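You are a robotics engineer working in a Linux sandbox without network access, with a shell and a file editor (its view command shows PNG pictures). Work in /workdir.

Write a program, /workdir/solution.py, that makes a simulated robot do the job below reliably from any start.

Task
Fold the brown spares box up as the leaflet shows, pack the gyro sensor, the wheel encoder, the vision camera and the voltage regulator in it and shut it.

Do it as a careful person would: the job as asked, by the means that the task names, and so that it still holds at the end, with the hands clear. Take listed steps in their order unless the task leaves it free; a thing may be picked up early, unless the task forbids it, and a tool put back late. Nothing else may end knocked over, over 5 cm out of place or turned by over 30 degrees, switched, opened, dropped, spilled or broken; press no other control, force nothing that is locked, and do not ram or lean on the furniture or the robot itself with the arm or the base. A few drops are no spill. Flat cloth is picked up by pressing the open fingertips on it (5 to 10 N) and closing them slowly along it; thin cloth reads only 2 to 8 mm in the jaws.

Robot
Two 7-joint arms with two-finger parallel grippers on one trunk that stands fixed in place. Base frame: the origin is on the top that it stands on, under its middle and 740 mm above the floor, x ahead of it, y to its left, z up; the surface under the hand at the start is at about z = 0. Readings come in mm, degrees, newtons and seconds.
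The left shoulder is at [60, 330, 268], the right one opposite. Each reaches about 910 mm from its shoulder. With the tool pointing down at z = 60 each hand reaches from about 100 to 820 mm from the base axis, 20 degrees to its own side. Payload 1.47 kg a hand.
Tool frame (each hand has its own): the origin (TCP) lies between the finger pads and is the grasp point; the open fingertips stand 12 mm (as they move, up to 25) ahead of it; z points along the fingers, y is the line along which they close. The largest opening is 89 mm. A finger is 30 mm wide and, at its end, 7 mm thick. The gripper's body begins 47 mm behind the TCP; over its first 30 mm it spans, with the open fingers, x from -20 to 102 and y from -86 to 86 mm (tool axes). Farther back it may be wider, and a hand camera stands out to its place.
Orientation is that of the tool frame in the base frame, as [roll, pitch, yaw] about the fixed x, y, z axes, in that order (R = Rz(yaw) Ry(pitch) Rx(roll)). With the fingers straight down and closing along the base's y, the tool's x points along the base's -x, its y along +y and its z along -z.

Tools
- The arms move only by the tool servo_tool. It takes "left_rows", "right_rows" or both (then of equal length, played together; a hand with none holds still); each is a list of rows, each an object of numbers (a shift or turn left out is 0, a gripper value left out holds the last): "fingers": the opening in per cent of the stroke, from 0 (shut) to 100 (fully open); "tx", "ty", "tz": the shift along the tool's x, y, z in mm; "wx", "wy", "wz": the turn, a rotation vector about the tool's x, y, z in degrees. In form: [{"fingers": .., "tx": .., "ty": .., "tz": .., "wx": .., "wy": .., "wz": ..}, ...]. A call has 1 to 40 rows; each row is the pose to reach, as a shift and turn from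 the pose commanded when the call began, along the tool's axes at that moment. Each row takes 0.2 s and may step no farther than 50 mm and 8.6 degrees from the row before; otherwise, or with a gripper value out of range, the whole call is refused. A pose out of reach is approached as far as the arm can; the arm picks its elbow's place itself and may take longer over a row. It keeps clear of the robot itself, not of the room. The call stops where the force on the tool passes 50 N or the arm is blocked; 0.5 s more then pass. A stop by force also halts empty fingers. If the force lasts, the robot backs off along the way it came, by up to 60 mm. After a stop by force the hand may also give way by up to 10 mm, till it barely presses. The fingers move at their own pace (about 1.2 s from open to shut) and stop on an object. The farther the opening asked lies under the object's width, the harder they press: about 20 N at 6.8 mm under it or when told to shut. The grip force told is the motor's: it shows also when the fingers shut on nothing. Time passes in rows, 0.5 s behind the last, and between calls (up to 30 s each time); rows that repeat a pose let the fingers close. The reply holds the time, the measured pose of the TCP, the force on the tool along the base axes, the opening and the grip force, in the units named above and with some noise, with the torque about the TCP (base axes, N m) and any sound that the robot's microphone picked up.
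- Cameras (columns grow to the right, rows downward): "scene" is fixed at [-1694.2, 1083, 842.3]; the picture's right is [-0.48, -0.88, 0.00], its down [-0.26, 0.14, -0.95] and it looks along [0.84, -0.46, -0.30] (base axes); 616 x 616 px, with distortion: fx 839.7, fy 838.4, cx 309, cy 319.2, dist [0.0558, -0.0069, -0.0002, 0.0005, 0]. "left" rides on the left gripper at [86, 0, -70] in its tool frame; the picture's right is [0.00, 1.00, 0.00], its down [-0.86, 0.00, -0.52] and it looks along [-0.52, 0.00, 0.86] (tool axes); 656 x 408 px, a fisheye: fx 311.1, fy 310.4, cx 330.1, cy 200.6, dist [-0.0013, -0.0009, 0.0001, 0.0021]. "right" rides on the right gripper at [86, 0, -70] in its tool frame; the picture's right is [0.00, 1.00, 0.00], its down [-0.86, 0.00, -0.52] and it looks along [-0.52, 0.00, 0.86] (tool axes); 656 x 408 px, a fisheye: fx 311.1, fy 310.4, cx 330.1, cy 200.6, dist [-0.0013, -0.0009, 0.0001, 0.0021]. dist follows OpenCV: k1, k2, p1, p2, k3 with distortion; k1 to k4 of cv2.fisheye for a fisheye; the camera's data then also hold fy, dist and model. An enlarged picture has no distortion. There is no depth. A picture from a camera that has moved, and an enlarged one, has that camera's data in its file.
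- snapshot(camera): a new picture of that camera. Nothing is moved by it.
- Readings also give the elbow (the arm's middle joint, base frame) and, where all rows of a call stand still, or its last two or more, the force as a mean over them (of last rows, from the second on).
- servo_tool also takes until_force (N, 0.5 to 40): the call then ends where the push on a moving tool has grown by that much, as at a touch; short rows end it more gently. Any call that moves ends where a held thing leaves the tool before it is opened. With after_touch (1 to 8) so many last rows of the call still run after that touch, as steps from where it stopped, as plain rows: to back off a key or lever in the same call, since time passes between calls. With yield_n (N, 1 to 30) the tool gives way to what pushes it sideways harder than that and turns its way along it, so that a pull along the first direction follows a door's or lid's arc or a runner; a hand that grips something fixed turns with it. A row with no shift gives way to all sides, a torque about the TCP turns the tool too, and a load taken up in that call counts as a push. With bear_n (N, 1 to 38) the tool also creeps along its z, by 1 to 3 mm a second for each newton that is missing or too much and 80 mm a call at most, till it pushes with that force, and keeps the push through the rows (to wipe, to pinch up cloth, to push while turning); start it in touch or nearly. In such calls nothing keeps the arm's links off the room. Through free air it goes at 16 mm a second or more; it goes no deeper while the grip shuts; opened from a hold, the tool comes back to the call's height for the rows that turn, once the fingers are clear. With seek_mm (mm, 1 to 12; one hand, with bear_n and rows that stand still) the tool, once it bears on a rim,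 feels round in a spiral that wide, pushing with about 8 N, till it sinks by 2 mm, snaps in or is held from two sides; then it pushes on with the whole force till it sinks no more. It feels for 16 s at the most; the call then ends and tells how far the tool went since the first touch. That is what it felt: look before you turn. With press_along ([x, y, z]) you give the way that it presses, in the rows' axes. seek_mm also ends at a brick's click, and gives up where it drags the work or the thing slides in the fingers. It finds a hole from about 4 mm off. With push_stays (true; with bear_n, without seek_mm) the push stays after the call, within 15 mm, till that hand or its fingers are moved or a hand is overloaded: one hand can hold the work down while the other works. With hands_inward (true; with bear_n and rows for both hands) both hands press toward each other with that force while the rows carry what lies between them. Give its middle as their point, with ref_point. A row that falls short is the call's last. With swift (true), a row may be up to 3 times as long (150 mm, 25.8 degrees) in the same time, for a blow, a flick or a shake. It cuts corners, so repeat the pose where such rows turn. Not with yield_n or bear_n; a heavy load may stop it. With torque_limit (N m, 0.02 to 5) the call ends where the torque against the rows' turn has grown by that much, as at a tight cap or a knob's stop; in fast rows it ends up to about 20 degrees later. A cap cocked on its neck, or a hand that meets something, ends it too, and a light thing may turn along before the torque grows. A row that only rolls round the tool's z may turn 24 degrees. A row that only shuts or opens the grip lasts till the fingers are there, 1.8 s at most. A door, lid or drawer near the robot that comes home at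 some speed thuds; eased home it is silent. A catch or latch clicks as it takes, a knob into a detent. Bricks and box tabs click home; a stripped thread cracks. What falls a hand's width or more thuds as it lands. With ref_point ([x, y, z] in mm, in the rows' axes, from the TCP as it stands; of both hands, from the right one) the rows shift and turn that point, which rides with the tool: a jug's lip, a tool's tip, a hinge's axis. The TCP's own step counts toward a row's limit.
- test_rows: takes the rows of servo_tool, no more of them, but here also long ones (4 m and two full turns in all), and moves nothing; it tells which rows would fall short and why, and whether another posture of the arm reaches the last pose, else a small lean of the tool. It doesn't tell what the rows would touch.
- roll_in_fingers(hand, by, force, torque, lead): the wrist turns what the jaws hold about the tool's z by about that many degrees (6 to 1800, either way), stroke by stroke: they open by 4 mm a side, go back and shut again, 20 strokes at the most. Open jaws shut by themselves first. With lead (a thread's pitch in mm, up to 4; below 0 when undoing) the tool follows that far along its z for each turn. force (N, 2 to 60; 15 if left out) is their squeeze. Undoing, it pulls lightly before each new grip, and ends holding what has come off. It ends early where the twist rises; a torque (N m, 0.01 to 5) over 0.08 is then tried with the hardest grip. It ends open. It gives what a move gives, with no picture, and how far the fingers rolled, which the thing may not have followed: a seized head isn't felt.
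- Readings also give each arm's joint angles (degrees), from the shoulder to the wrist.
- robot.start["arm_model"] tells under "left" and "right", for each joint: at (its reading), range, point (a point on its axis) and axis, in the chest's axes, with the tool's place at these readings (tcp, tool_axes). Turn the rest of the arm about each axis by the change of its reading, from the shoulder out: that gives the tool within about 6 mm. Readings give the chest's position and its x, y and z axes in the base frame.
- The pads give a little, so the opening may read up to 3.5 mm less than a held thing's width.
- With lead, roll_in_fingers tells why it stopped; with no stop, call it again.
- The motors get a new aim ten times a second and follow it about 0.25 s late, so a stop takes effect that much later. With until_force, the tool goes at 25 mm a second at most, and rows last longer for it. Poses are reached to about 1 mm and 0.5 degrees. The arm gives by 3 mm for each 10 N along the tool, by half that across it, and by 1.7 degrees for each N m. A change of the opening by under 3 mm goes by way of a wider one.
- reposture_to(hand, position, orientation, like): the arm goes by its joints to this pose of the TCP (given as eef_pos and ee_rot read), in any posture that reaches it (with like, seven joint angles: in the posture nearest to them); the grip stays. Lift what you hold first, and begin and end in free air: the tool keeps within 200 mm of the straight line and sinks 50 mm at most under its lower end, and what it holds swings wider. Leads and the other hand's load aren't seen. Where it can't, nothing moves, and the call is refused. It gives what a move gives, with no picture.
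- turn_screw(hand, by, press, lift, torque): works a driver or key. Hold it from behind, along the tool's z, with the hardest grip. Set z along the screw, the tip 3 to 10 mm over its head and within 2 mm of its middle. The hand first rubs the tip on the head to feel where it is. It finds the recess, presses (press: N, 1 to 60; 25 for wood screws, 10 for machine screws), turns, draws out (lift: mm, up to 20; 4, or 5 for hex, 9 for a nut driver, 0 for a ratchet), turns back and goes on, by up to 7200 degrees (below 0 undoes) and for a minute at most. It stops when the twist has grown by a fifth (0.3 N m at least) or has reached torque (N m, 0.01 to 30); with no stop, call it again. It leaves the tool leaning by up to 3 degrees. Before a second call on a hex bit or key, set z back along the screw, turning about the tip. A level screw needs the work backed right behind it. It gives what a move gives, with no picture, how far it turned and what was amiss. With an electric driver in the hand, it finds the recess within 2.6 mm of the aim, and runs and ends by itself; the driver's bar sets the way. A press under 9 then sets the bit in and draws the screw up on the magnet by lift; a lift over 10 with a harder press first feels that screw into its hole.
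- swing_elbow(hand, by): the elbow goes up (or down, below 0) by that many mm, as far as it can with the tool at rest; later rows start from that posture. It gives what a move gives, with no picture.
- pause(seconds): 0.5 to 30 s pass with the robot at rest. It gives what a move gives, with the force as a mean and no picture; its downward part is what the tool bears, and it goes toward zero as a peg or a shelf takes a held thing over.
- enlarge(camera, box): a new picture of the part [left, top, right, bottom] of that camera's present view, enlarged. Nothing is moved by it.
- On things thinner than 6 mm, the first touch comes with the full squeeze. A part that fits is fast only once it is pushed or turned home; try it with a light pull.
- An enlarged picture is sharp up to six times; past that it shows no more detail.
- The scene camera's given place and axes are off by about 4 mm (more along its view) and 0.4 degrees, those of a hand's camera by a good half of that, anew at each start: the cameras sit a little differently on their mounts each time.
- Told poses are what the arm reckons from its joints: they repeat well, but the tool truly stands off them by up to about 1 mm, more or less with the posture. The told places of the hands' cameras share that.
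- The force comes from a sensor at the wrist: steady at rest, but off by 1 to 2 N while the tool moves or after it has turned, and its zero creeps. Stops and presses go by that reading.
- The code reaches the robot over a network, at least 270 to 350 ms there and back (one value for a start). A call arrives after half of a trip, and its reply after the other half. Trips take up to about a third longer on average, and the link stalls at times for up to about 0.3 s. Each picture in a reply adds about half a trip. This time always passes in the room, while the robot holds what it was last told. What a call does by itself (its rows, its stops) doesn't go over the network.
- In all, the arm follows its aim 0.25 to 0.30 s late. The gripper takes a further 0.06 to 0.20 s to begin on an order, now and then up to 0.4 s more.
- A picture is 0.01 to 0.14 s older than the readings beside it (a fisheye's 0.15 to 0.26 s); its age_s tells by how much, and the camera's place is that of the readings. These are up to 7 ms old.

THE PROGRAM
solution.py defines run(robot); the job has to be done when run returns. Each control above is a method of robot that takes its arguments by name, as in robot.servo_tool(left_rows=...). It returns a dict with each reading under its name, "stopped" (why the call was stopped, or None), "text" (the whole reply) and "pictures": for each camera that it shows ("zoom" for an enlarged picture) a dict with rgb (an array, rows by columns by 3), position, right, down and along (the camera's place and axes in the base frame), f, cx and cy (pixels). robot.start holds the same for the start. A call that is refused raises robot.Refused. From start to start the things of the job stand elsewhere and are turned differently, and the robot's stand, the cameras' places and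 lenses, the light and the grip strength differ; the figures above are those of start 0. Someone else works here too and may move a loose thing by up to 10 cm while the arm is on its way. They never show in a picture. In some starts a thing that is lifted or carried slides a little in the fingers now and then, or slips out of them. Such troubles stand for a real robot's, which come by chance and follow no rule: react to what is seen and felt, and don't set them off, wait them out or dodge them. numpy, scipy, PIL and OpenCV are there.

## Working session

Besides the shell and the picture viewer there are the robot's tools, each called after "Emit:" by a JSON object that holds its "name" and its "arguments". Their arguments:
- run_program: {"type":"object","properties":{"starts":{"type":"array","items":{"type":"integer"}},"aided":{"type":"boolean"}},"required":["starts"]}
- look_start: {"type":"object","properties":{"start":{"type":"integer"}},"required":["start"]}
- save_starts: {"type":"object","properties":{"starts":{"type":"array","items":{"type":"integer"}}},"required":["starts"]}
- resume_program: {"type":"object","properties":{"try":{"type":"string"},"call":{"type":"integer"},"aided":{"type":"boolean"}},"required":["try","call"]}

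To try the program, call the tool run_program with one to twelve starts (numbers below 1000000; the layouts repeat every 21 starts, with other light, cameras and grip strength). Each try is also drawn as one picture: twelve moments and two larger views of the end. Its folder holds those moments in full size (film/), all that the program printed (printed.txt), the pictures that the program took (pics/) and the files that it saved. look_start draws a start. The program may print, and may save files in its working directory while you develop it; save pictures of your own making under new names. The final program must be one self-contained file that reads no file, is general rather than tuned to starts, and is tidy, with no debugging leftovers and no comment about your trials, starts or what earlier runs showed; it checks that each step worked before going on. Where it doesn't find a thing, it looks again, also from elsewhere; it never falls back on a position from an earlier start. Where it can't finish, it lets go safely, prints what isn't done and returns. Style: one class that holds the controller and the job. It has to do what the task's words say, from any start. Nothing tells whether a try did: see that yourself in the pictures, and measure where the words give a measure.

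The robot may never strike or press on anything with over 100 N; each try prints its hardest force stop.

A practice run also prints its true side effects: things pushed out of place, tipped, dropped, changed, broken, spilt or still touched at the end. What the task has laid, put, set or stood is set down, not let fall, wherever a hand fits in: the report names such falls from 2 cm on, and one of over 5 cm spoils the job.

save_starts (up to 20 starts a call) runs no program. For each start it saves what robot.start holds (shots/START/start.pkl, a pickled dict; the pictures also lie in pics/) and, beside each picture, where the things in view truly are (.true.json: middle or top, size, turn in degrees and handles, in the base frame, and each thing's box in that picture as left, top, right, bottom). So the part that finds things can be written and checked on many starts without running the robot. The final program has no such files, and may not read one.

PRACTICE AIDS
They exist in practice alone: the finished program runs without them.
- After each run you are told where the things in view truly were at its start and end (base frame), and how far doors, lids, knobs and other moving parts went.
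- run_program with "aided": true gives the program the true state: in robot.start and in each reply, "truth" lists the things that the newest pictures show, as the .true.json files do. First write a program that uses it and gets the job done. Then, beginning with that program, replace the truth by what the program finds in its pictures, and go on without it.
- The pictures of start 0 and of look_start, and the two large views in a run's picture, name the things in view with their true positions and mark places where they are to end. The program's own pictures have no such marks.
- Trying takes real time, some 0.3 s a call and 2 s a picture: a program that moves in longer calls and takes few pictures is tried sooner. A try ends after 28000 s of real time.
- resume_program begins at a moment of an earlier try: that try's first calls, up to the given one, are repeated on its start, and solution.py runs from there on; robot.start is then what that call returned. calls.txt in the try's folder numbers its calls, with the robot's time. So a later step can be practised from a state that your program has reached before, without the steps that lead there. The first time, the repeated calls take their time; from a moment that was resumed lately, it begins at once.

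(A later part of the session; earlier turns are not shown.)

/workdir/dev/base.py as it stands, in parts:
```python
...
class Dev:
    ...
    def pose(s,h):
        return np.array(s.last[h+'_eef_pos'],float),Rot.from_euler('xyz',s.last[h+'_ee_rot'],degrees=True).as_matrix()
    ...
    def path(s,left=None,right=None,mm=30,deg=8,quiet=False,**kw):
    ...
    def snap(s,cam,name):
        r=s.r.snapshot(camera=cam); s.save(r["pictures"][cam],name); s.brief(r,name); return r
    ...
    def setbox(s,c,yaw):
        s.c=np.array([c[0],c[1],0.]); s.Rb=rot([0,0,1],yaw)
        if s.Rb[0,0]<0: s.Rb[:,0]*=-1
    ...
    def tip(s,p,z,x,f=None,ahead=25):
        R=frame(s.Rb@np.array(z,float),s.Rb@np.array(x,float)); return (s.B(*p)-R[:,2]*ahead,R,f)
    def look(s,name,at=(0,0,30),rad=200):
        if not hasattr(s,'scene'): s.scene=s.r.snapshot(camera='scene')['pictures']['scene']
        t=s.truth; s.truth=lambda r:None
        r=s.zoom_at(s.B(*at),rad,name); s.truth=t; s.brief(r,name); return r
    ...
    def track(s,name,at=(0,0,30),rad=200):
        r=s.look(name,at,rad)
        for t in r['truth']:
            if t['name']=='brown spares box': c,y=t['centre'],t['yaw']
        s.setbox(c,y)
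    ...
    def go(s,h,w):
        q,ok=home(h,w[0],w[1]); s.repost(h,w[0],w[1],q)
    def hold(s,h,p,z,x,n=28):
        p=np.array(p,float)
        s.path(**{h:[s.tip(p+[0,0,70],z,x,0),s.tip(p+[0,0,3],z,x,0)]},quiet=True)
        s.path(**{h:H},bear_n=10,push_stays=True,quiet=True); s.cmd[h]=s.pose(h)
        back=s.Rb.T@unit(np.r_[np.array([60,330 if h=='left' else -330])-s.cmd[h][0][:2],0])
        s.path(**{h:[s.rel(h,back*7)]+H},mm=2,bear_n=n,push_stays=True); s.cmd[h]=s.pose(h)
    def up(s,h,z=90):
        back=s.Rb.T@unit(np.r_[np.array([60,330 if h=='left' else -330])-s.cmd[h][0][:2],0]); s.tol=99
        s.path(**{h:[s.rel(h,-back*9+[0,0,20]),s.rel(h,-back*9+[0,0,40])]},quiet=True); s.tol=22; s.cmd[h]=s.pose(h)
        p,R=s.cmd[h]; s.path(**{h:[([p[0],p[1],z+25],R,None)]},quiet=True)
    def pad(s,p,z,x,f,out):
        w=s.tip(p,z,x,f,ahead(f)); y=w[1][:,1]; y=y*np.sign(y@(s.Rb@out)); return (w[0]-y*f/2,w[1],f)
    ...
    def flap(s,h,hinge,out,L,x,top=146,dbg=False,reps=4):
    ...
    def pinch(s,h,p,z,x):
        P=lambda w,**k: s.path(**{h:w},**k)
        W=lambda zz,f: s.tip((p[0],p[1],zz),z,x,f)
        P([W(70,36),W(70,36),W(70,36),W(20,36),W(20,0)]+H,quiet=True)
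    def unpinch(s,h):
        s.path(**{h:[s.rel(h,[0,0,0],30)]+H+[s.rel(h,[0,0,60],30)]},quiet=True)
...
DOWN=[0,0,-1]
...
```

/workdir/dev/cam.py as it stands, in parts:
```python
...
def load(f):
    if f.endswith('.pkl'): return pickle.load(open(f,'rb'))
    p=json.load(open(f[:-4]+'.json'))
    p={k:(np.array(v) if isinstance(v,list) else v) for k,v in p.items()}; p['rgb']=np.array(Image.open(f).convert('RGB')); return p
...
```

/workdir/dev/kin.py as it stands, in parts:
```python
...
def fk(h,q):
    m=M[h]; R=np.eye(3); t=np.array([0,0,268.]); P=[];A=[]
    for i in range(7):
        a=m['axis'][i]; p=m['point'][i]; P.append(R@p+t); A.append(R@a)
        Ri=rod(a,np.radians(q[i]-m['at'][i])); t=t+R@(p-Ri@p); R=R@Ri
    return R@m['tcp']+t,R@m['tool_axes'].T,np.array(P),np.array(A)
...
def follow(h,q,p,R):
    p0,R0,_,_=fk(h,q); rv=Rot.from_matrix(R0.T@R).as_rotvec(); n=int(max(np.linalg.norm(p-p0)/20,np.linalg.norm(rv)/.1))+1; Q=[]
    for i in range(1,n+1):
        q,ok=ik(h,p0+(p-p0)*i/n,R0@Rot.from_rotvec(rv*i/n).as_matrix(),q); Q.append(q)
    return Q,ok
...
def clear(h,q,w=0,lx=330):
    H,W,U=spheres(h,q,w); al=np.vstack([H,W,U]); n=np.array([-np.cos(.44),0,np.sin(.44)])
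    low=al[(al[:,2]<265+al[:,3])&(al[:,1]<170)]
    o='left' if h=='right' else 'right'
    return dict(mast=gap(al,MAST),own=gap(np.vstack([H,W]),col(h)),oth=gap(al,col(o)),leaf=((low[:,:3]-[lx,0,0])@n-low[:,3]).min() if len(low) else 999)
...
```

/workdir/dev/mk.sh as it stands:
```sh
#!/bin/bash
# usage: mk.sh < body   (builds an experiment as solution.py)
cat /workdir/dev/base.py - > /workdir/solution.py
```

View /workdir/start0/pics/000_scene.png

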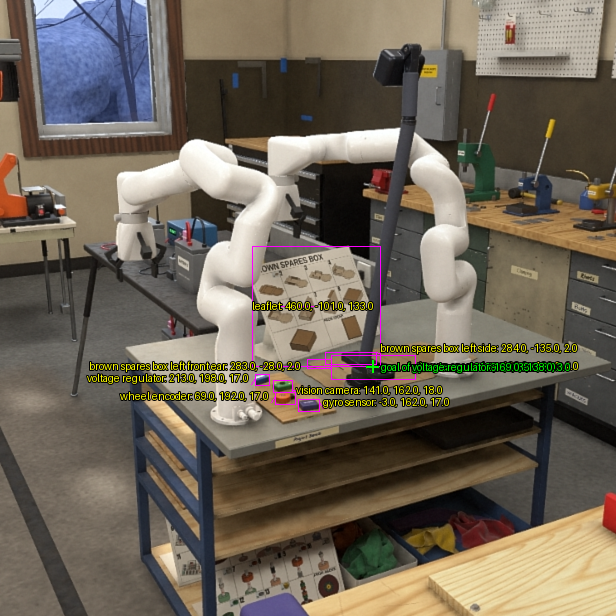

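View /workdir/runs/031_start16/film.png

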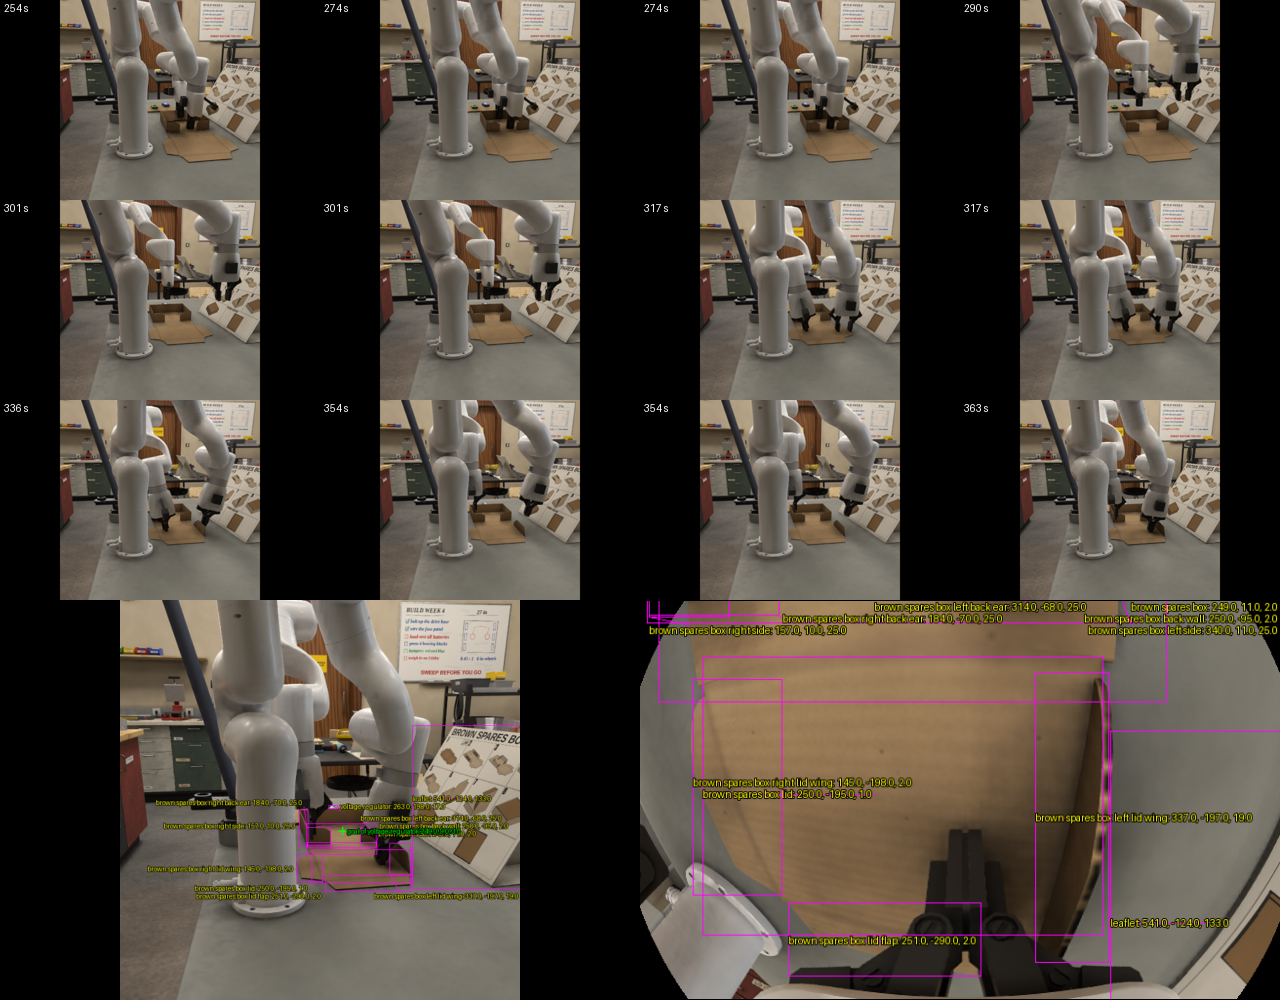

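```bash
cd /workdir; python3 - <<'E'
import json,glob
for s in range(21):
    T=json.load(open(glob.glob(f'shots/{s}/pics/*scene.true.json')[0])) if glob.glob(f'shots/{s}/pics/*scene.true.json') else None
    A={}
    for f in glob.glob(f'shots/{s}/**/*.true.json',recursive=True):
        d=json.load(open(f))
        d=d if isinstance(d,list) else d.get('things',d)
        for t in d: A[t['name']]=t
    if s==0:
        for k,v in A.items(): print(k,v)
    print(s,[(k[:9],A[k].get('centre'),A[k].get('yaw')) for k in A if k in('leaflet','brown spares box') or ('box' not in k and 'goal' not in k and k not in('gyro sensor','wheel encoder','vision camera','voltage regulator'))])
E
```

```text
brown spares box {'name': 'brown spares box', 'centre': [169.0, -136.0, 2.0], 'size': [183.0, 163.0, 3.0], 'yaw': -180.0, 'tilt': 0, 'foot_top_z': [0.0, 3.0]}
gyro sensor {'name': 'gyro sensor', 'centre': [-3.0, 162.0, 17.0], 'size': [44.0, 36.0, 16.0], 'yaw': -100.0, 'tilt': 0, 'foot_top_z': [9.0, 25.0]}
brown spares box inside {'name': 'brown spares box inside', 'top': [169.0, -138.0, 3.0], 'size': [156.0, 126.0], 'yaw': -180.0}
wheel encoder {'name': 'wheel encoder', 'centre': [69.0, 192.0, 17.0], 'size': [51.0, 40.0, 16.0], 'yaw': -93.0, 'tilt': 0, 'foot_top_z': [9.0, 25.0]}
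vision camera {'name': 'vision camera', 'centre': [141.0, 162.0, 18.0], 'size': [46.0, 34.0, 17.0], 'yaw': -86.0, 'tilt': 0, 'foot_top_z': [9.0, 26.0]}
voltage regulator {'name': 'voltage regulator', 'centre': [213.0, 198.0, 17.0], 'size': [50.0, 32.0, 16.0], 'yaw': -79.0, 'tilt': 0, 'foot_top_z': [9.0, 25.0], 'box': [93, -125, 159, -81]}
leaflet {'name': 'leaflet', 'centre': [460.0, -101.0, 133.0], 'size': [420.0, 193.0, 265.0], 'yaw': -76.0, 'tilt': 0, 'foot_top_z': [0.0, 265.0], 'box': [-24, -40, 144, 192]}
brown spares box left front ear {'name': 'brown spares box left front ear', 'centre': [283.0, -28.0, 2.0], 'handles': [[273.0, -5.0, 2.0]], 'moves': 'turns', 'axis': [1.0, 0.01, 0.0], 'pivot': [284.0, -57.0, 2.0], 'now': -0.0, 'shut_open': [90.0, 0.0], 'box': [8, -33, 44, 16]}
brown spares box left side {'name': 'brown spares box left side', 'centre': [284.0, -135.0, 2.0], 'moves': 'turns', 'axis': [0.01, -1.0, 0.0], 'pivot': [260.0, -135.0, 2.0], 'now': 0.0, 'shut_open': [90.0, 0.0]}
0 [('brown spa', [169.0, -136.0, 2.0], -180.0), ('leaflet', [460.0, -101.0, 133.0], -76.0)]
1 [('brown spa', [94.0, -148.0, 2.0], -176.0), ('leaflet', [426.0, -144.0, 133.0], -88.0)]
2 [('brown spa', [84.0, -167.0, 2.0], -176.0), ('leaflet', [494.0, -123.0, 133.0], -72.0), ('spares bo', [105.0, 180.0, 5.0], -90.0)]
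3 [('brown spa', [96.0, -153.0, 2.0], -9.0), ('spares bo', [95.0, -480.0, 5.0], 90.0)]
4 [('brown spa', [109.0, -148.0, 2.0], 178.0), ('leaflet', [540.0, -98.0, 133.0], -94.0)]
5 [('brown spa', [163.0, -140.0, 2.0], -175.0), ('leaflet', [485.0, -147.0, 133.0], -83.0)]
6 [('brown spa', [168.0, -157.0, 2.0], -3.0), ('spares bo', [95.0, -480.0, 5.0], 90.0)]
7 [('brown spa', [207.0, -137.0, 2.0], 179.0), ('leaflet', [491.0, -182.0, 133.0], -91.0)]
8 [('brown spa', [173.0, -165.0, 2.0], 2.0), ('spares bo', [95.0, -480.0, 5.0], 90.0)]
9 [('brown spa', [41.0, -158.0, 2.0], 177.0), ('leaflet', [438.0, -204.0, 133.0], -86.0)]
10 [('brown spa', [152.0, -159.0, 2.0], 178.0), ('leaflet', [441.0, -105.0, 133.0], -88.0)]
11 [('brown spa', [114.0, -157.0, 2.0], 6.0), ('spares bo', [95.0, -480.0, 5.0], 90.0)]
12 [('brown spa', [110.0, -162.0, 2.0], 179.0), ('leaflet', [457.0, -195.0, 133.0], -86.0), ('spares bo', [105.0, 180.0, 5.0], -90.0)]
13 [('brown spa', [52.0, -155.0, 2.0], -173.0), ('leaflet', [458.0, -80.0, 133.0], -83.0)]
14 [('brown spa', [78.0, -153.0, 2.0], -171.0), ('leaflet', [478.0, -93.0, 133.0], -81.0)]
15 [('brown spa', [133.0, -161.0, 2.0], -179.0), ('leaflet', [487.0, -117.0, 133.0], -99.0)]
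16 [('brown spa', [165.0, -144.0, 2.0], -167.0), ('leaflet', [527.0, -124.0, 133.0], -82.0), ('spares bo', [155.0, 180.0, 5.0], -90.0)]
17 [('brown spa', [126.0, -167.0, 2.0], 178.0), ('leaflet', [453.0, -88.0, 133.0], -96.0)]
18 [('brown spa', [163.0, -158.0, 2.0], 179.0), ('leaflet', [453.0, -194.0, 133.0], -91.0)]
19 [('brown spa', [137.0, -151.0, 2.0], -171.0), ('leaflet', [471.0, -118.0, 133.0], -88.0)]
20 [('brown spa', [112.0, -167.0, 2.0], -178.0), ('leaflet', [451.0, -182.0, 133.0], -95.0), ('spares bo', [105.0, 180.0, 5.0], -90.0)]
```

```bash
cd /workdir
dev/mk.sh <<'E'
import re
def run(robot):
    d=Dev(robot); d.setbox([0,0],0); rng=np.random.default_rng(1); out=[]
    for h,o,sg in(('left','right',1),('right','left',-1)):
        d.go(o,d.tip((400,-sg*480,350),DOWN,[1,0,0])); d.go(h,d.tip((260,sg*20,200),DOWN,[1,0,0]))
        p0,R0=d.pose(h)
        def row(p,R,f):
            t=R0.T@(p-p0); w=Rot.from_matrix(R0.T@R).as_rotvec(degrees=True)
            return dict(zip(('tx','ty','tz','wx','wy','wz','fingers'),map(float,[*t,*w,f])))
        for k in range(90):
            tg=[(60,-330*sg),(0,0),(60,330*sg)][k%3]
            ca=np.radians(rng.uniform(-180,80))*sg; z=[*rng.uniform(-.3,.3,2),-1]; x=[np.cos(ca),np.sin(ca),0]; f=rng.choice([0,45]); zz=rng.uniform(0,40)
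            a=np.array([rng.uniform(180,300),[-sg*rng.uniform(80,200),-sg*rng.uniform(-60,160),sg*rng.uniform(0,150)][k%3],zz]); b=np.array([tg[0]+rng.uniform(0,40),tg[1]+(-sg*rng.uniform(0,100) if k%3==1 else 0),zz])
            A=d.tip(a,z,x); Bq=d.tip(b,z,x); S=d.tip((300,0,100),z,x)
            try: r=robot.test_rows(**{h+'_rows':[row(S[0],S[1],f),row(A[0],A[1],f),row(Bq[0],Bq[1],f)]})
            except robot.Refused as e: print(e); continue
            if k<3: print(r.keys() if k==0 else '',r['text'])
            out.append((h,list(d.last[h+'_joint angles']),S[0],A[0],Bq[0],A[1],f,r['text']))
    pickle.dump(out,open('guard.pkl','wb'))
E
```

```text
(no output)
```

Emit:
{"name": "run_program", "arguments": {"starts": [8], "aided": true}}

```text
start 8: the program ran to its end; ended at 72 s after 184 calls; force stops 0; side effects: none; picture: runs/032_start8/film.png
truly, at the start (base frame, mm): brown spares box middle [173.0, -165.0, 2.0], turned 2.0 degrees; gyro sensor middle [203.0, -462.0, 17.0], turned 80.0 degrees; brown spares box inside top [173.0, -163.0, 3.0], turned 2.0 degrees; wheel encoder middle [131.0, -492.0, 17.0], turned 87.0 degrees; vision camera middle [59.0, -462.0, 18.0], turned 94.0 degrees; voltage regulator middle [-13.0, -498.0, 17.0], turned 101.0 degrees; brown spares box right back ear middle [284.0, -56.0, 2.0], turned to 0.0 degrees (shut 90.0, open 0.0); brown spares box right side middle [288.0, -160.0, 2.0], turned to 0.0 degrees (shut 90.0, open 0.0); brown spares box right lid wing middle [270.0, 47.0, 2.0], turned to 0.0 degrees (shut 90.0, open 0.0); brown spares box right front ear middle [292.0, -268.0, 2.0], turned to -0.0 degrees (shut 90.0, open 0.0); spares board middle [95.0, -480.0, 5.0], turned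 90.0 degrees; brown spares box back wall middle [169.0, -59.0, 2.0], turned to -0.0 degrees (shut 90.0, open 0.0); brown spares box lid middle [165.0, 40.0, 2.0], turned to 0.0 degrees (shut 90.0, open 0.0); brown spares box front wall middle [177.0, -270.0, 2.0], turned to -0.0 degrees (shut 90.0, open 0.0)
truly, at the end (base frame, mm): brown spares box middle [173.0, -165.0, 2.0], turned 2.0 degrees; gyro sensor middle [203.0, -462.0, 17.0], turned 80.0 degrees; brown spares box inside top [173.0, -163.0, 3.0], turned 2.0 degrees; wheel encoder middle [131.0, -492.0, 17.0], turned 87.0 degrees; vision camera middle [59.0, -462.0, 18.0], turned 94.0 degrees; voltage regulator middle [-13.0, -498.0, 17.0], turned 101.0 degrees; brown spares box right back ear middle [284.0, -56.0, 2.0], turned to 0.0 degrees (shut 90.0, open 0.0); brown spares box right lid wing middle [270.0, 47.0, 2.0], turned to 0.0 degrees (shut 90.0, open 0.0); brown spares box back wall middle [169.0, -59.0, 2.0], turned to -0.0 degrees (shut 90.0, open 0.0); brown spares box lid middle [165.0, 40.0, 2.0], turned to 0.0 degrees (shut 90.0, open 0.0); brown spares box right side middle [288.0, -160.0, 2.0], turned to 0.0 degrees (shut 90.0, open 0.0); brown spares box lid flap middle [162.0, 136.0, 2.0], turned to 0.0 degrees (shut 90.0, open 0.0); brown spares box left lid wing middle [60.0, 40.0, 2.0], turned to 0.0 degrees (shut 90.0, open 0.0); brown spares box left back ear middle [54.0, -64.0, 2.0], turned to 0.0 degrees (shut 90.0, open 0.0); brown spares box right front ear middle [292.0, -268.0, 2.0], turned to -0.0 degrees (shut 90.0, open 0.0); brown spares box left side middle [58.0, -169.0, 2.0], turned to 0.0 degrees (shut 90.0, open 0.0)
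truly, parts that move: brown spares box right back ear turns from 90 (shut) to 0 (open) degrees: 0 at the start, 0 to 0 on the way, 0 at the end; brown spares box right side turns from 90 (shut) to 0 (open) degrees: 0 at the start, 0 to 0 on the way, 0 at the end; brown spares box right lid wing turns from 90 (shut) to 0 (open) degrees: 0 at the start, 0 to 0 on the way, 0 at the end; brown spares box right front ear turns from 90 (shut) to 0 (open) degrees: -0 at the start, -0 to -0 on the way, -0 at the end; brown spares box back wall turns from 90 (shut) to 0 (open) degrees: -0 at the start, -0 to -0 on the way, -0 at the end; brown spares box lid turns from 90 (shut) to 0 (open) degrees: 0 at the start, 0 to 0 on the way, 0 at the end; brown spares box front wall turns from 90 (shut) to 0 (open) degrees: -0 at the start, -0 to -0 on the way, -0 at the end; brown spares box lid flap turns from 90 (shut) to 0 (open) degrees: 0 at the start, 0 to 0 on the way, 0 at the end
dict_keys(['stopped', 'text', 'left hand would fall short', 'truth', 'pictures']) left hand would fall short: row 3 (row 3: the arm would meet the other arm; short by 170.0 mm and 0.0 degrees; no clear posture reaches the last pose from here)
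 left hand would fall short: row 3 (row 3: the arm would meet the robot's body; short by 66.0 mm and 0.0 degrees; no clear posture reaches the last pose from here)
 left hand would fall short: row 3 (row 3: joint 2, 4 at its end (1 is at the shoulder); short by 113.0 mm and 0.0 degrees; no clear posture reaches the last pose from here)
dict_keys(['stopped', 'text', 'right hand would fall short', 'truth', 'pictures']) right hand would fall short: row 3 (row 3: the arm would meet the other arm; short by 164.0 mm and 0.0 degrees; no clear posture reaches the last pose from here)
 right hand would fall short: row 3 (row 3: the arm would meet the robot's body; short by 21.0 mm and 0.0 degrees; no clear posture reaches the last pose from here)
 right hand would fall short: row 3 (row 3: the arm would meet the robot's body; short by 219.0 mm and 0.0 degrees; no clear posture reaches the last pose from here)
```

```bash
cd /workdir/dev; cat > guard.py <<'E'
from kin import *
import re
D=pickle.load(open('../runs/032_start8/guard.pkl','rb')); E=[]
for h,q,S,A,B,R,f,t in D:
    m=re.search(r'\(row (\d): ([^;]*); short by ([\d.]+) mm and ([\d.]+)',t)
    if not m or float(m[4])>.5: continue
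    k=int(m[1]); 
    if k==1: continue
    P=[S,A,B]; a,b=P[k-2],P[k-1]; L=np.linalg.norm(b-a); sh=float(m[3])
    if sh>L-3: continue
    e=b-(b-a)/L*sh
    for p in P[:k-1]+[e]: Q,ok=follow(h,q,p,R); q=Q[-1]
    E.append((m[2][-10:],h,q,f*.89,e,R))
pickle.dump(E,open('guardE.pkl','wb'))
if __name__=='__main__':
  for why,h,q,w,e,R in sorted(E,key=lambda e:e[0]):
    if 'shoulder' in why: continue
    t,R,P,A=fk(h,q); c=clear(h,q,w); c.pop('leaf')
    seg=lambda a,b:min((np.hypot(*(a+(b-a)*s)[:2]),(a+(b-a)*s)[2]) for s in np.linspace(0,1,30))
    cam=t+R@[86,0,-70]
    if 'body' in why: print(why,h[0],int(w),e.astype(int),'cam',cam.astype(int),'tool %d,%d'%seg(t,t-247*R[:,2]),'fore %d,%d'%seg(P[5],P[3]),'mast',int(c['mast']))
E
python3 guard.py | cut -c6- | awk 'NR%2==0'; python3 - <<'E'
import sys; sys.path.insert(0,'/workdir/dev')
from kin import *
E=pickle.load(open('/workdir/dev/guardE.pkl','rb'))
import collections; print(collections.Counter(e[0] for e in E))
print([ (int(clear(h,q,w)['oth'])) for why,h,q,w,e,R in E if 'other' in why])
q=[77,20,5,117,-5,42,-3]; t,R,P,A=fk('left',q); print(t,P,clear('left',q,40))
E
```

```text
 body l 40 [ 181 -253   55] cam [ 254 -320  105] tool 312,55 fore 150,422 mast 166
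 body l 40 [204 125  60] cam [289 119 167] tool 233,294 fore 259,296 mast 120
 body l 40 [ 140 -191   40] cam [ 119 -262  123] tool 184,281 fore 102,353 mast 97
 body l 40 [ 93 -62  56] cam [  49 -146  113] tool 88,297 fore 63,315 mast 2
 body l 40 [179 235  31] cam [158 201 139] tool 316,48 fore 365,302 mast 177
 body l 0 [169 240  42] cam [140 254 152] tool 328,69 fore 382,311 mast 223
 body l 0 [ 74 -48  57] cam [126 -91 145] tool 43,295 fore 50,303 mast -14
 body l 0 [ 170 -201   44] cam [ 109 -257  119] tool 251,291 fore 118,400 mast 134
 body l 0 [ 89 -64  43] cam [112  26 101] tool 108,203 fore 95,280 mast -6
 body l 40 [153 165  32] cam [233 173 136] tool 195,305 fore 236,299 mast 83
 body l 40 [96 -9 46] cam [ 21 -58 111] tool 61,289 fore 121,284 mast -28
 body l 40 [ 166 -211   36] cam [  93 -252  108] tool 200,273 fore 97,368 mast 100
 body l 40 [178 197  42] cam [132 131 134] tool 270,63 fore 294,309 mast 102
 body l 0 [125 209  49] cam [220 221 107] tool 236,264 fore 255,308 mast 129
 body l 40 [ 64 -50  61] cam [  80 -124  142] tool 35,302 fore 56,304 mast -2
 body l 0 [100 -29  42] cam [178  19 103] tool 104,42 fore 117,294 mast -10
 body l 40 [ 90 -57  52] cam [173  -5 105] tool 107,52 fore 99,287 mast -21
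 body l 0 [107 -45  51] cam [149  19 131] tool 66,293 fore 86,297 mast -25
 body l 40 [ 160 -261   59] cam [ 223 -210  134] tool 306,59 fore 147,393 mast 151
 body l 0 [199 186  53] cam [251 260 132] tool 277,81 fore 291,316 mast 172
 body l 40 [ 27 -68  35] cam [  75 -136  108] tool 72,83 fore 53,272 mast -17
 body r 40 [60 21 40] cam [153  13 100] tool 64,40 fore 105,270 mast -36
 body r 40 [162 242  38] cam [ 94 256 124] tool 262,275 fore 83,404 mast 91
 body r 40 [106  28  47] cam [ 98 108 123] tool 110,47 fore 117,290 mast -23
 body r 40 [178 225  34] cam [246 279 101] tool 286,34 fore 134,412 mast 158
 body r 0 [84 62 60] cam [109 -34 108] tool 98,209 fore 95,286 mast -3
 body r 0 [55 85 56] cam [ 12 156 130] tool 102,56 fore 70,322 mast 21
 body r 40 [159 224  29] cam [232 267 101] tool 259,273 fore 121,392 mast 137
 body r 40 [187 214  40] cam [121 263 114] tool 284,40 fore 128,420 mast 151
 body r 40 [ 160 -248   47] cam [ 118 -236  151] tool 307,63 fore 348,316 mast 195
 body r 40 [51 95 45] cam [-47 112  93] tool 108,69 fore 30,339 mast 5
 body r 40 [103  17  56] cam [ 95 108 118] tool 105,56 fore 104,308 mast -15
 body r 40 [57 95 32] cam [  9 157 111] tool 111,32 fore 85,336 mast 15
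 body r 40 [125  35  59] cam [ 32  23 118] tool 100,299 fore 143,284 mast -7
 body r 40 [82 42 39] cam [-15  72  80] tool 77,201 fore 44,301 mast -21
 body r 0 [74 67 43] cam [-21  71  99] tool 49,284 fore 73,280 mast -19
 body r 0 [85 -4 59] cam [135  70 124] tool 85,59 fore 121,306 mast -11
 body r 40 [54 63 53] cam [ 95   0 134] tool 83,53 fore 83,349 mast 18
 body r 0 [160 196  27] cam [ 99 250 103] tool 253,27 fore 144,411 mast 159
 body r 0 [ 216 -156   30] cam [ 276 -116  128] tool 227,271 fore 294,268 mast 125
 body r 40 [ 185 -211   39] cam [ 240 -122  153] tool 297,72 fore 322,313 mast 178
 body r 0 [ 171 -138   51] cam [ 244 -167  150] tool 209,246 fore 240,305 mast 91
 body r 40 [96 33 35] cam [159  42 126] tool 36,271 fore 106,274 mast -30
 body r 40 [67 74 26] cam [ 73 138 116] tool 96,116 fore 59,259 mast -13
 body r 40 [ 207 -182   28] cam [156 -94  82] tool 210,269 fore 272,277 mast 79
 body r 0 [92 63 34] cam [ 33 130 100] tool 112,34 fore 87,304 mast -4
Counter({"bot's body": 92, ' other arm': 48, ' shoulder)': 31})
[52, 55, 70, 37, 74, 79, 42, 40, 16, 17, 76, 49, 43, 23, 70, 68, 48, 42, 51, 73, 69, 50, 30, 22, 64, 33, 40, 66, 32, 70, 59, 44, 43, 50, 34, 19, 45, 21, 76, 62, 19, 77, 37, 69, 65, 37, 18, 35]
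[ 139.2 -184.6   83.1] [[  60.   330.   268. ]
 [  60.   330.   268. ]
 [  82.6  232.4  543.4]
 [  89.2  183.4  525.4]
 [ 125.2 -104.8  328.3]
 [ 125.2 -104.8  328.3]
 [ 134.4 -182.2  232.8]] {'mast': np.float64(123.56058064251565), 'own': np.float64(259.740410669905), 'oth': np.float64(29.515589959280305), 'leaf': np.float64(170.67765569003632)}
```

```bash
cd /workdir/dev; python3 - <<'E'
from kin import *
E=pickle.load(open('/workdir/dev/guardE.pkl','rb')); o=[]
for why,h,q,w,e,R in E:
    c=np.array([60,-330 if h=='left' else 330]); m=e-R[:,2]*90
    if np.linalg.norm(e[:2]-c)>215 or 'shoul' in why: continue
    d=np.r_[c-m[:2],0]; t=R.T@d; wr=e-R[:,2]*230
    o.append((abs(int(np.degrees(np.arctan2(t[1],t[0])))),int(np.linalg.norm(d)),int(np.linalg.norm(wr[:2]-c)),why[-3:],int(w)))
print(' | '.join('%d: %d %d %s %d'%a for a in sorted(o)))
E
```

```text
2: 176 159 ody 40 | 5: 173 182 arm 40 | 5: 174 183 ody 0 | 5: 176 183 ody 40 | 8: 168 211 ody 0 | 12: 169 189 ody 40 | 14: 189 178 arm 0 | 16: 170 189 ody 40 | 16: 171 160 arm 40 | 16: 173 175 arm 40 | 18: 164 173 ody 0 | 19: 159 197 ody 40 | 22: 160 155 arm 0 | 22: 161 173 ody 0 | 25: 158 162 arm 40 | 29: 171 171 arm 40 | 32: 146 186 arm 40 | 34: 175 166 arm 0 | 41: 148 160 arm 0 | 42: 161 157 arm 40 | 44: 155 162 arm 40 | 50: 142 173 arm 0 | 52: 135 169 arm 40 | 54: 141 162 arm 0 | 56: 135 164 arm 0 | 62: 182 179 arm 40 | 64: 179 168 arm 40 | 72: 181 177 arm 40 | 78: 168 176 arm 40 | 81: 162 203 ody 40 | 87: 163 179 arm 40 | 93: 159 181 ody 40 | 101: 158 158 ody 40 | 103: 153 165 arm 40 | 103: 167 155 arm 40 | 106: 158 183 ody 40 | 107: 162 174 ody 0 | 122: 160 166 arm 40 | 125: 165 163 arm 0 | 128: 139 148 arm 40 | 131: 152 176 arm 0 | 143: 172 176 arm 40 | 145: 126 146 ody 40 | 146: 154 161 arm 0 | 152: 174 151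 arm 0 | 155: 155 152 arm 0 | 172: 137 173 arm 40 | 173: 136 148 arm 0 | 175: 157 176 arm 40 | 177: 192 179 arm 0
```

```bash
cd /workdir
dev/mk.sh <<'E'
def run(robot):
    d=s=Dev(robot); d.setbox([248,10],180); x=[1,0,0]; xm=[-1,0,0]; xl=[0,1,0]; xr=[0,-1,0]
    def move(c):
        d.path(right=[d.tip((30,270,130),DOWN,xr,30)],quiet=True)
        d.path(left=[d.tip((-20,0,110),DOWN,xl,0)],quiet=True)
        d.pinch('left',(0,-78),DOWN,x); d.setbox(c,180); d.path(left=[d.tip((0,-78,20),DOWN,x,0)],right=[d.tip((30,270,130),DOWN,xr,30)],mm=10,quiet=True); d.unpinch('left'); d.track('a',(0,200,30))
    move([282,12])
    d.path(left=[d.tip((-20,60,120),DOWN,xl,0),d.tip((-120,180,90),DOWN,xl,30)],quiet=True)
    d.hold('right',(48,200,3),[-0.2,0,-1],xr)
    d.flap('left',(-86.5,180,0),(-1,0,0),39.2,xl,152,reps=3); d.track('c',(0,200,30))
    d.up('right'); move([270,-130])
    d.go('right',d.tip((10,320,110),DOWN,xm,30))
    d.hold('left',(0,170,3),[0,.1,-1],x)
    d.flap('right',(10,281.5,0),(0,1,0),38,xm,150,reps=2); d.track('d',(0,200,30))
    d.up('left')
E
```

```text
(no output)
```

Emit:
{"name": "resume_program", "arguments": {"try": "031_start16", "call": 152, "aided": true}}

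```text
start 16: the program crashed; ended at 399 s after 17 calls; force stops 0; side effects: spares box lid is still touched; picture: runs/033_start16/film.png
truly, at the start (base frame, mm): brown spares box middle [165.0, -144.0, 2.0], turned -167.0 degrees; gyro sensor middle [47.0, 162.0, 17.0], turned -100.0 degrees; brown spares box inside top [165.0, -146.0, 3.0], turned -167.0 degrees; wheel encoder middle [119.0, 192.0, 17.0], turned -93.0 degrees; vision camera middle [191.0, 162.0, 18.0], turned -86.0 degrees; voltage regulator middle [263.0, 198.0, 17.0], turned -79.0 degrees; leaflet middle [527.0, -124.0, 133.0], turned -82.0 degrees; brown spares box left front ear middle [253.0, -13.0, 2.0], turned to -0.0 degrees (shut 90.0, open 0.0); brown spares box left side middle [277.0, -118.0, 2.0], turned to 0.0 degrees (shut 90.0, open 0.0); brown spares box left back ear middle [301.0, -220.0, 2.0], turned to 0.0 degrees (shut 90.0, open 0.0); brown spares box front wall middle [141.0, -41.0, 2.0], turned to -0.0 degrees (shut 90.0, open 0.0); brown spares box wall top middle [135.0, -15.0, 2.0], turned to -0.0 degrees (shut 90.0, open 0.0); brown spares box inner wall middle [129.0, 11.0, 2.0], turned to 0.0 degrees (shut 90.0, open 0.0); spares board middle [155.0, 180.0, 5.0], turned -90.0 degrees
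truly, at the end (base frame, mm): brown spares box middle [284.0, 12.0, 2.0], turned 180.0 degrees; gyro sensor middle [47.0, 162.0, 17.0], turned -100.0 degrees; brown spares box inside top [284.0, 11.0, 3.0], turned 180.0 degrees; wheel encoder middle [119.0, 192.0, 17.0], turned -93.0 degrees; vision camera middle [191.0, 162.0, 18.0], turned -86.0 degrees; voltage regulator middle [263.0, 198.0, 17.0], turned -79.0 degrees; brown spares box left lid wing middle [369.0, -197.0, 19.0], turned to 91.5 degrees (shut 90.0, open 0.0); brown spares box lid middle [282.0, -193.0, 1.0], turned to 0.1 degrees (shut 90.0, open 0.0); brown spares box right lid wing middle [185.0, -195.0, 16.0], turned to 55.4 degrees (shut 90.0, open 0.0); brown spares box back wall middle [283.0, -93.0, 2.0], turned to -0.1 degrees (shut 90.0, open 0.0); brown spares box lid flap middle [281.0, -288.0, 2.0], turned to 0.3 degrees (shut 90.0, open 0.0); brown spares box left back ear middle [348.0, -67.0, 25.0], turned to 87.6 degrees (shut 90.0, open 0.0); brown spares box right back ear middle [218.0, -67.0, 25.0], turned to 86.7 degrees (shut 90.0, open 0.0); brown spares box right side middle [193.0, 13.0, 25.0], turned to 89.9 degrees (shut 90.0, open 0.0); brown spares box left side middle [376.0, 12.0, 25.0], turned to 89.9 degrees (shut 90.0, open 0.0); leaflet middle [541.0, -124.0, 133.0], turned -85.0 degrees
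truly, parts that move: brown spares box left front ear turns from 90 (shut) to 0 (open) degrees: -0 at the start, -0 to 90.1 on the way, 89.6 at the end; brown spares box left side turns from 90 (shut) to 0 (open) degrees: 0 at the start, 0 to 90 on the way, 89.9 at the end; brown spares box left back ear turns from 90 (shut) to 0 (open) degrees: 0 at the start, 0 to 87.7 on the way, 87.6 at the end; brown spares box front wall turns from 90 (shut) to 0 (open) degrees: -0 at the start, -0 to 90.6 on the way, 89.4 at the end; brown spares box wall top turns from 90 (shut) to 0 (open) degrees: -0 at the start, -0 to 83.7 on the way, 83.3 at the end; brown spares box inner wall turns from 90 (shut) to 0 (open) degrees: 0 at the start, 0 to 103.5 on the way, 95.8 at the end; brown spares box back wall turns from 90 (shut) to 0 (open) degrees: 0.4 at the start, -0.2 to 0.4 on the way, -0.1 at the end; brown spares box right back ear turns from 90 (shut) to 0 (open) degrees: 86.8 at the start, 86.7 to 86.8 on the way, 86.7 at the end
  T a box [282.0, 12.0, 2.0] y180.0 t0 WT=83 IW=96 FW=89 LFE=90 LS=90 RS=90 LLW=92
 380 r tip [ 46.9 199.4   1.8] F [ 2.7  1.1 28.7] w 0.0 q 15,1,10,154,7,34,-71
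  catch edge 1.0 z -0.3 [-14.5  -5.2  13.9] 14.4 [-11.3   0.3  -0.9]
 395 l tip [-89.8 181.6  38.8] F [-8.5 -7.3 14.1] w 15.3 q 79,21,0,120,-23,38,7
FAIL t=398.6  ['left hand out of reach, approached as far as the arm can: row 13 (row 13: the arm would meet the other arm; short by 7.0 mm and 0.0 degrees)']
 399 l tip [-127.8  180.    72.5] F [-0.3 -0.5  0.1] w 0.0 q 82,16,2,120,-22,44,11
 399 r tip [ 47.6 199.2   1.8] F [ 4.3  0.6 27.6] w 0.0 q 15,1,9,154,7,34,-71
Traceback (most recent call last):
  File "solution.py", line 250, in run
    d.flap('left',(-86.5,180,0),(-1,0,0),39.2,xl,152,reps=3); d.track('c',(0,200,30))
    ~~~~~~^^^^^^^^^^^^^^^^^^^^^^^^^^^^^^^^^^^^^^^^^^^^^^^^^^
  File "solution.py", line 158, in flap
    P([over(a) for a in (95,110,125,125,110,95,80,65)]+[W(45,70,15,16),W(55,70,15,0),W(55,60,15,0),W(50,36,15,0)],mm=14,quiet=True)
    ~^^^^^^^^^^^^^^^^^^^^^^^^^^^^^^^^^^^^^^^^^^^^^^^^^^^^^^^^^^^^^^^^^^^^^^^^^^^^^^^^^^^^^^^^^^^^^^^^^^^^^^^^^^^^^^^^^^^^^^^^^^^^^^
  File "solution.py", line 143, in <lambda>
    P=lambda w,**k: s.path(**{h:w},**k)
                    ~~~~~~^^^^^^^^^^^^^
  File "solution.py", line 58, in path
    if not s.last['stopped'] or 'limit' in s.last['stopped']: s.show('FAIL'); s.hand('left'); s.hand('right'); raise Exception('%s off by %.1f'%(h,e))
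                                                                                                               ^^^^^^^^^^^^^^^^^^^^^^^^^^^^^^^^^^^^^^^
Exception: left off by 37.8
```

```bash
cd /workdir
tail -2 runs/033_start16/calls.txt
dev/mk.sh <<'E'
def run(robot):
    d=s=Dev(robot); d.setbox([283,12],180); x=[1,0,0]; xm=[-1,0,0]; xl=[0,1,0]; xr=[0,-1,0]
    def move(c):
        d.path(right=[d.tip((30,270,130),DOWN,xr,30)],quiet=True)
        d.path(left=[d.tip((-20,0,110),DOWN,xl,0)],quiet=True)
        d.pinch('left',(0,-78),DOWN,x); d.setbox(c,180); d.path(left=[d.tip((0,-78,20),DOWN,x,0)],right=[d.tip((30,270,130),DOWN,xr,30)],mm=10,quiet=True); d.unpinch('left'); d.track('a',(0,200,30))
    hinge=np.array([-87.5,180,0]); out=np.array([-1.,0,0]); up=np.array([0,0,1.]); r=31
    W=lambda r,z,f=16: s.pad(hinge+out*r+up*z,-out*.27-up,xl,f,out)
    def over(a): t=np.radians(a); return W(r*np.cos(t)+1.5*np.sin(t),1.5+r*np.sin(t)-1.5*np.cos(t))
    for k in range(4):
        d.path(left=[over(a) for a in(95,110,125,140,152)]+H,mm=14,quiet=k<3); d.snap('left','top')
        d.path(left=[over(a) for a in(140,125,110,90,70)],mm=14,quiet=True); d.snap('left','rest')
    d.path(left=[W(12,70)],quiet=True)
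    d.up('right'); move([270,-130])
    d.go('right',d.tip((10,320,110),DOWN,x,30))
    d.hold('left',(0,160,3),[0,.1,-1],x)
    d.flap('right',(10,281.5,0),(0,1,0),38,x,145,reps=2); d.track('d',(0,200,30))
    d.up('left')
E
```

```text
168 394.6 s servo_tool
169 398.6 s servo_tool
```

Emit:
{"name": "resume_program", "arguments": {"try": "033_start16", "call": 168, "aided": true}}

```text
start 16: the program ran to its end; ended at 487 s after 45 calls; force stops 0; side effects: none; picture: runs/034_start16/film.png
truly, at the start (base frame, mm): brown spares box middle [165.0, -144.0, 2.0], turned -167.0 degrees; gyro sensor middle [47.0, 162.0, 17.0], turned -100.0 degrees; brown spares box inside top [165.0, -146.0, 3.0], turned -167.0 degrees; wheel encoder middle [119.0, 192.0, 17.0], turned -93.0 degrees; vision camera middle [191.0, 162.0, 18.0], turned -86.0 degrees; voltage regulator middle [263.0, 198.0, 17.0], turned -79.0 degrees; leaflet middle [527.0, -124.0, 133.0], turned -82.0 degrees; brown spares box left front ear middle [253.0, -13.0, 2.0], turned to -0.0 degrees (shut 90.0, open 0.0); brown spares box left side middle [277.0, -118.0, 2.0], turned to 0.0 degrees (shut 90.0, open 0.0); brown spares box left back ear middle [301.0, -220.0, 2.0], turned to 0.0 degrees (shut 90.0, open 0.0); brown spares box front wall middle [141.0, -41.0, 2.0], turned to -0.0 degrees (shut 90.0, open 0.0); brown spares box wall top middle [135.0, -15.0, 2.0], turned to -0.0 degrees (shut 90.0, open 0.0); brown spares box inner wall middle [129.0, 11.0, 2.0], turned to 0.0 degrees (shut 90.0, open 0.0); spares board middle [155.0, 180.0, 5.0], turned -90.0 degrees
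truly, at the end (base frame, mm): brown spares box middle [271.0, -128.0, 2.0], turned -179.0 degrees; brown spares box inside top [271.0, -129.0, 3.0], turned -179.0 degrees; wheel encoder middle [119.0, 192.0, 17.0], turned -93.0 degrees; vision camera middle [191.0, 162.0, 18.0], turned -86.0 degrees; voltage regulator middle [263.0, 198.0, 17.0], turned -79.0 degrees; brown spares box lid flap middle [276.0, -413.0, 20.0], turned to 79.9 degrees (shut 90.0, open 0.0); brown spares box lid middle [274.0, -333.0, 2.0], turned to 0.0 degrees (shut 90.0, open 0.0); brown spares box back wall middle [273.0, -233.0, 2.0], turned to -0.1 degrees (shut 90.0, open 0.0); brown spares box left lid wing middle [361.0, -334.0, 20.0], turned to 91.4 degrees (shut 90.0, open 0.0); brown spares box left back ear middle [337.0, -206.0, 25.0], turned to 87.5 degrees (shut 90.0, open 0.0); brown spares box right back ear middle [207.0, -208.0, 25.0], turned to 86.7 degrees (shut 90.0, open 0.0); brown spares box right lid wing middle [189.0, -337.0, 19.0], turned to 96.9 degrees (shut 90.0, open 0.0); brown spares box left side middle [362.0, -126.0, 25.0], turned to 89.9 degrees (shut 90.0, open 0.0); brown spares box right side middle [179.0, -129.0, 25.0], turned to 89.9 degrees (shut 90.0, open 0.0); brown spares box wall top middle [269.0, -49.0, 49.0], turned to 83.3 degrees (shut 90.0, open 0.0); brown spares box inner wall middle [269.0, -53.0, 26.0], turned to 95.7 degrees (shut 90.0, open 0.0)
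truly, parts that move: brown spares box left front ear turns from 90 (shut) to 0 (open) degrees: -0 at the start, -0 to 89.6 on the way, 89.6 at the end; brown spares box left side turns from 90 (shut) to 0 (open) degrees: 0 at the start, 0 to 90 on the way, 89.9 at the end; brown spares box left back ear turns from 90 (shut) to 0 (open) degrees: 0 at the start, 0 to 87.6 on the way, 87.5 at the end; brown spares box front wall turns from 90 (shut) to 0 (open) degrees: -0 at the start, -0 to 89.4 on the way, 89.4 at the end; brown spares box wall top turns from 90 (shut) to 0 (open) degrees: -0 at the start, -0 to 83.6 on the way, 83.3 at the end; brown spares box inner wall turns from 90 (shut) to 0 (open) degrees: 0 at the start, 0 to 97 on the way, 95.7 at the end; brown spares box left lid wing turns from 90 (shut) to 0 (open) degrees: 91.5 at the start, 91.4 to 91.5 on the way, 91.4 at the end; brown spares box right lid wing turns from 90 (shut) to 0 (open) degrees: 0.4 at the start, 0.1 to 163.8 on the way, 96.9 at the end
  T top box [284.0, 12.0, 2.0] y180.0 t0 LLW=92 RLW=163 RBE=87 LBE=88 RS=90 LS=90 IW=96 WT=83 LFE=90
  T rest box [284.0, 12.0, 2.0] y180.0 t0 RLW=91
  T top box [284.0, 12.0, 2.0] y180.0 t0 RLW=164
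  T rest box [284.0, 12.0, 2.0] y180.0 t0 RLW=95
  T top box [284.0, 12.0, 2.0] y180.0 t0 RLW=163
  T rest box [284.0, 12.0, 2.0] y180.0 t0 RLW=96
 416 l tip [-48.8 179.9  14.6] F [-2.9 -0.1  3. ] w 16.4 q 77,25,-1,118,-25,34,6
  T top box [284.0, 12.0, 2.0] y180.0 t0 RLW=164
  T rest box [284.0, 12.0, 2.0] y180.0 t0 RLW=97
  T a box [271.0, -128.0, 2.0] y-180.0 t0 FW=89
 452 l tip [  7.2 160.6   2. ] F [-1.8 -7.6 29.2] w 0.0 q 67,45,3,87,-1,40,70
  catch edge -0.9 z -0.3 [-4.4 23.8  8.7] 21.4 [-0.  14.8  5.4]
 466 r tip [ 11.1 278.7  32.9] F [-0.1  4.1  1.3] w 14.8 q -18,-21,-11,169,13,39,-41
 479 r tip [  9.8 262.9  17.7] F [1.  0.9 3.8] w 0.0 q -15,-18,-11,171,17,34,-41
  T top box [271.0, -127.0, 2.0] y-179.0 t0 LF=142
  T d box [271.0, -127.0, 2.0] y-179.0 t0 LF=80
```

```bash
cd /workdir
tail -1 runs/034_start16/calls.txt
dev/mk.sh <<'E'
def run(robot):
    d=s=Dev(robot); d.setbox([271,-128],-179.3); x=[1,0,0]; out=np.array([0,1.,0]); S=lambda a:np.sin(np.radians(a)); C=lambda a:np.cos(np.radians(a))
    L=lambda v,z: d.tip((0,v,z),[0,S(35),-C(35)],x,0)
    d.path(left=[d.tip((0,0,110),DOWN,x,0),L(-76,80),L(-76,56)],quiet=True); d.path(left=[L(-76,45)]+H,mm=3)
    W=lambda v,z,t=0,f=60: d.pad((0,v,z),[0,-S(t),-C(t)],x,f,out)
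    def Q(a,b,r,off): return np.array([81.5+47*C(a)+r*C(a+b)+off*S(a+b),1.5+47*S(a)+r*S(a+b)-off*C(a+b)])
    P=lambda w,**k: d.path(right=w,**k)
    P([W(300,70,20),W(300,2,20),W(282,1,20),W(279,1,20)]+H)
    P([W(*(Q(a,0,153,0)-[3,a*.35]),20-a/4.5) for a in range(5,46,5)],mm=12); d.look('a',(0,100,80),250)
    P([W(*(Q(a,0,153,0)-[2,a*.35]),20-a/4.5) for a in range(50,91,5)]+[W(*Q(93,10,120,1.5))]+H,mm=15); d.look('b',(0,100,80),250)
    P([W(*Q(93,b,120,1.5)) for b in(20,30,40)]+H,mm=15); d.look('c',(0,0,80),200)
    P([W(*Q(92,b,r,1.5),0,f) for b,r,f in((45,105,45),(50,90,30),(55,80,15),(60,75,5))]+H,mm=8); d.look('d',(0,0,60),150)
    P([W(*Q(90,b,75,1.5),0,0) for b in(65,70,75,80,84)]+H,mm=5); d.look('e',(0,0,60),150)
    d.path(left=[L(-80,62),L(-100,90)],quiet=True)
    P([W(*Q(90,92,75,1.5),0,0)]+H,mm=3); d.look('f',(0,0,60),150)
    P([W(10,110,0,0)]); d.look('g',(0,0,60),150); robot.pause(seconds=20); d.look('h',(0,0,60),150); d.snap('right','i')
E
```

```text
213 487.0 s servo_tool
```

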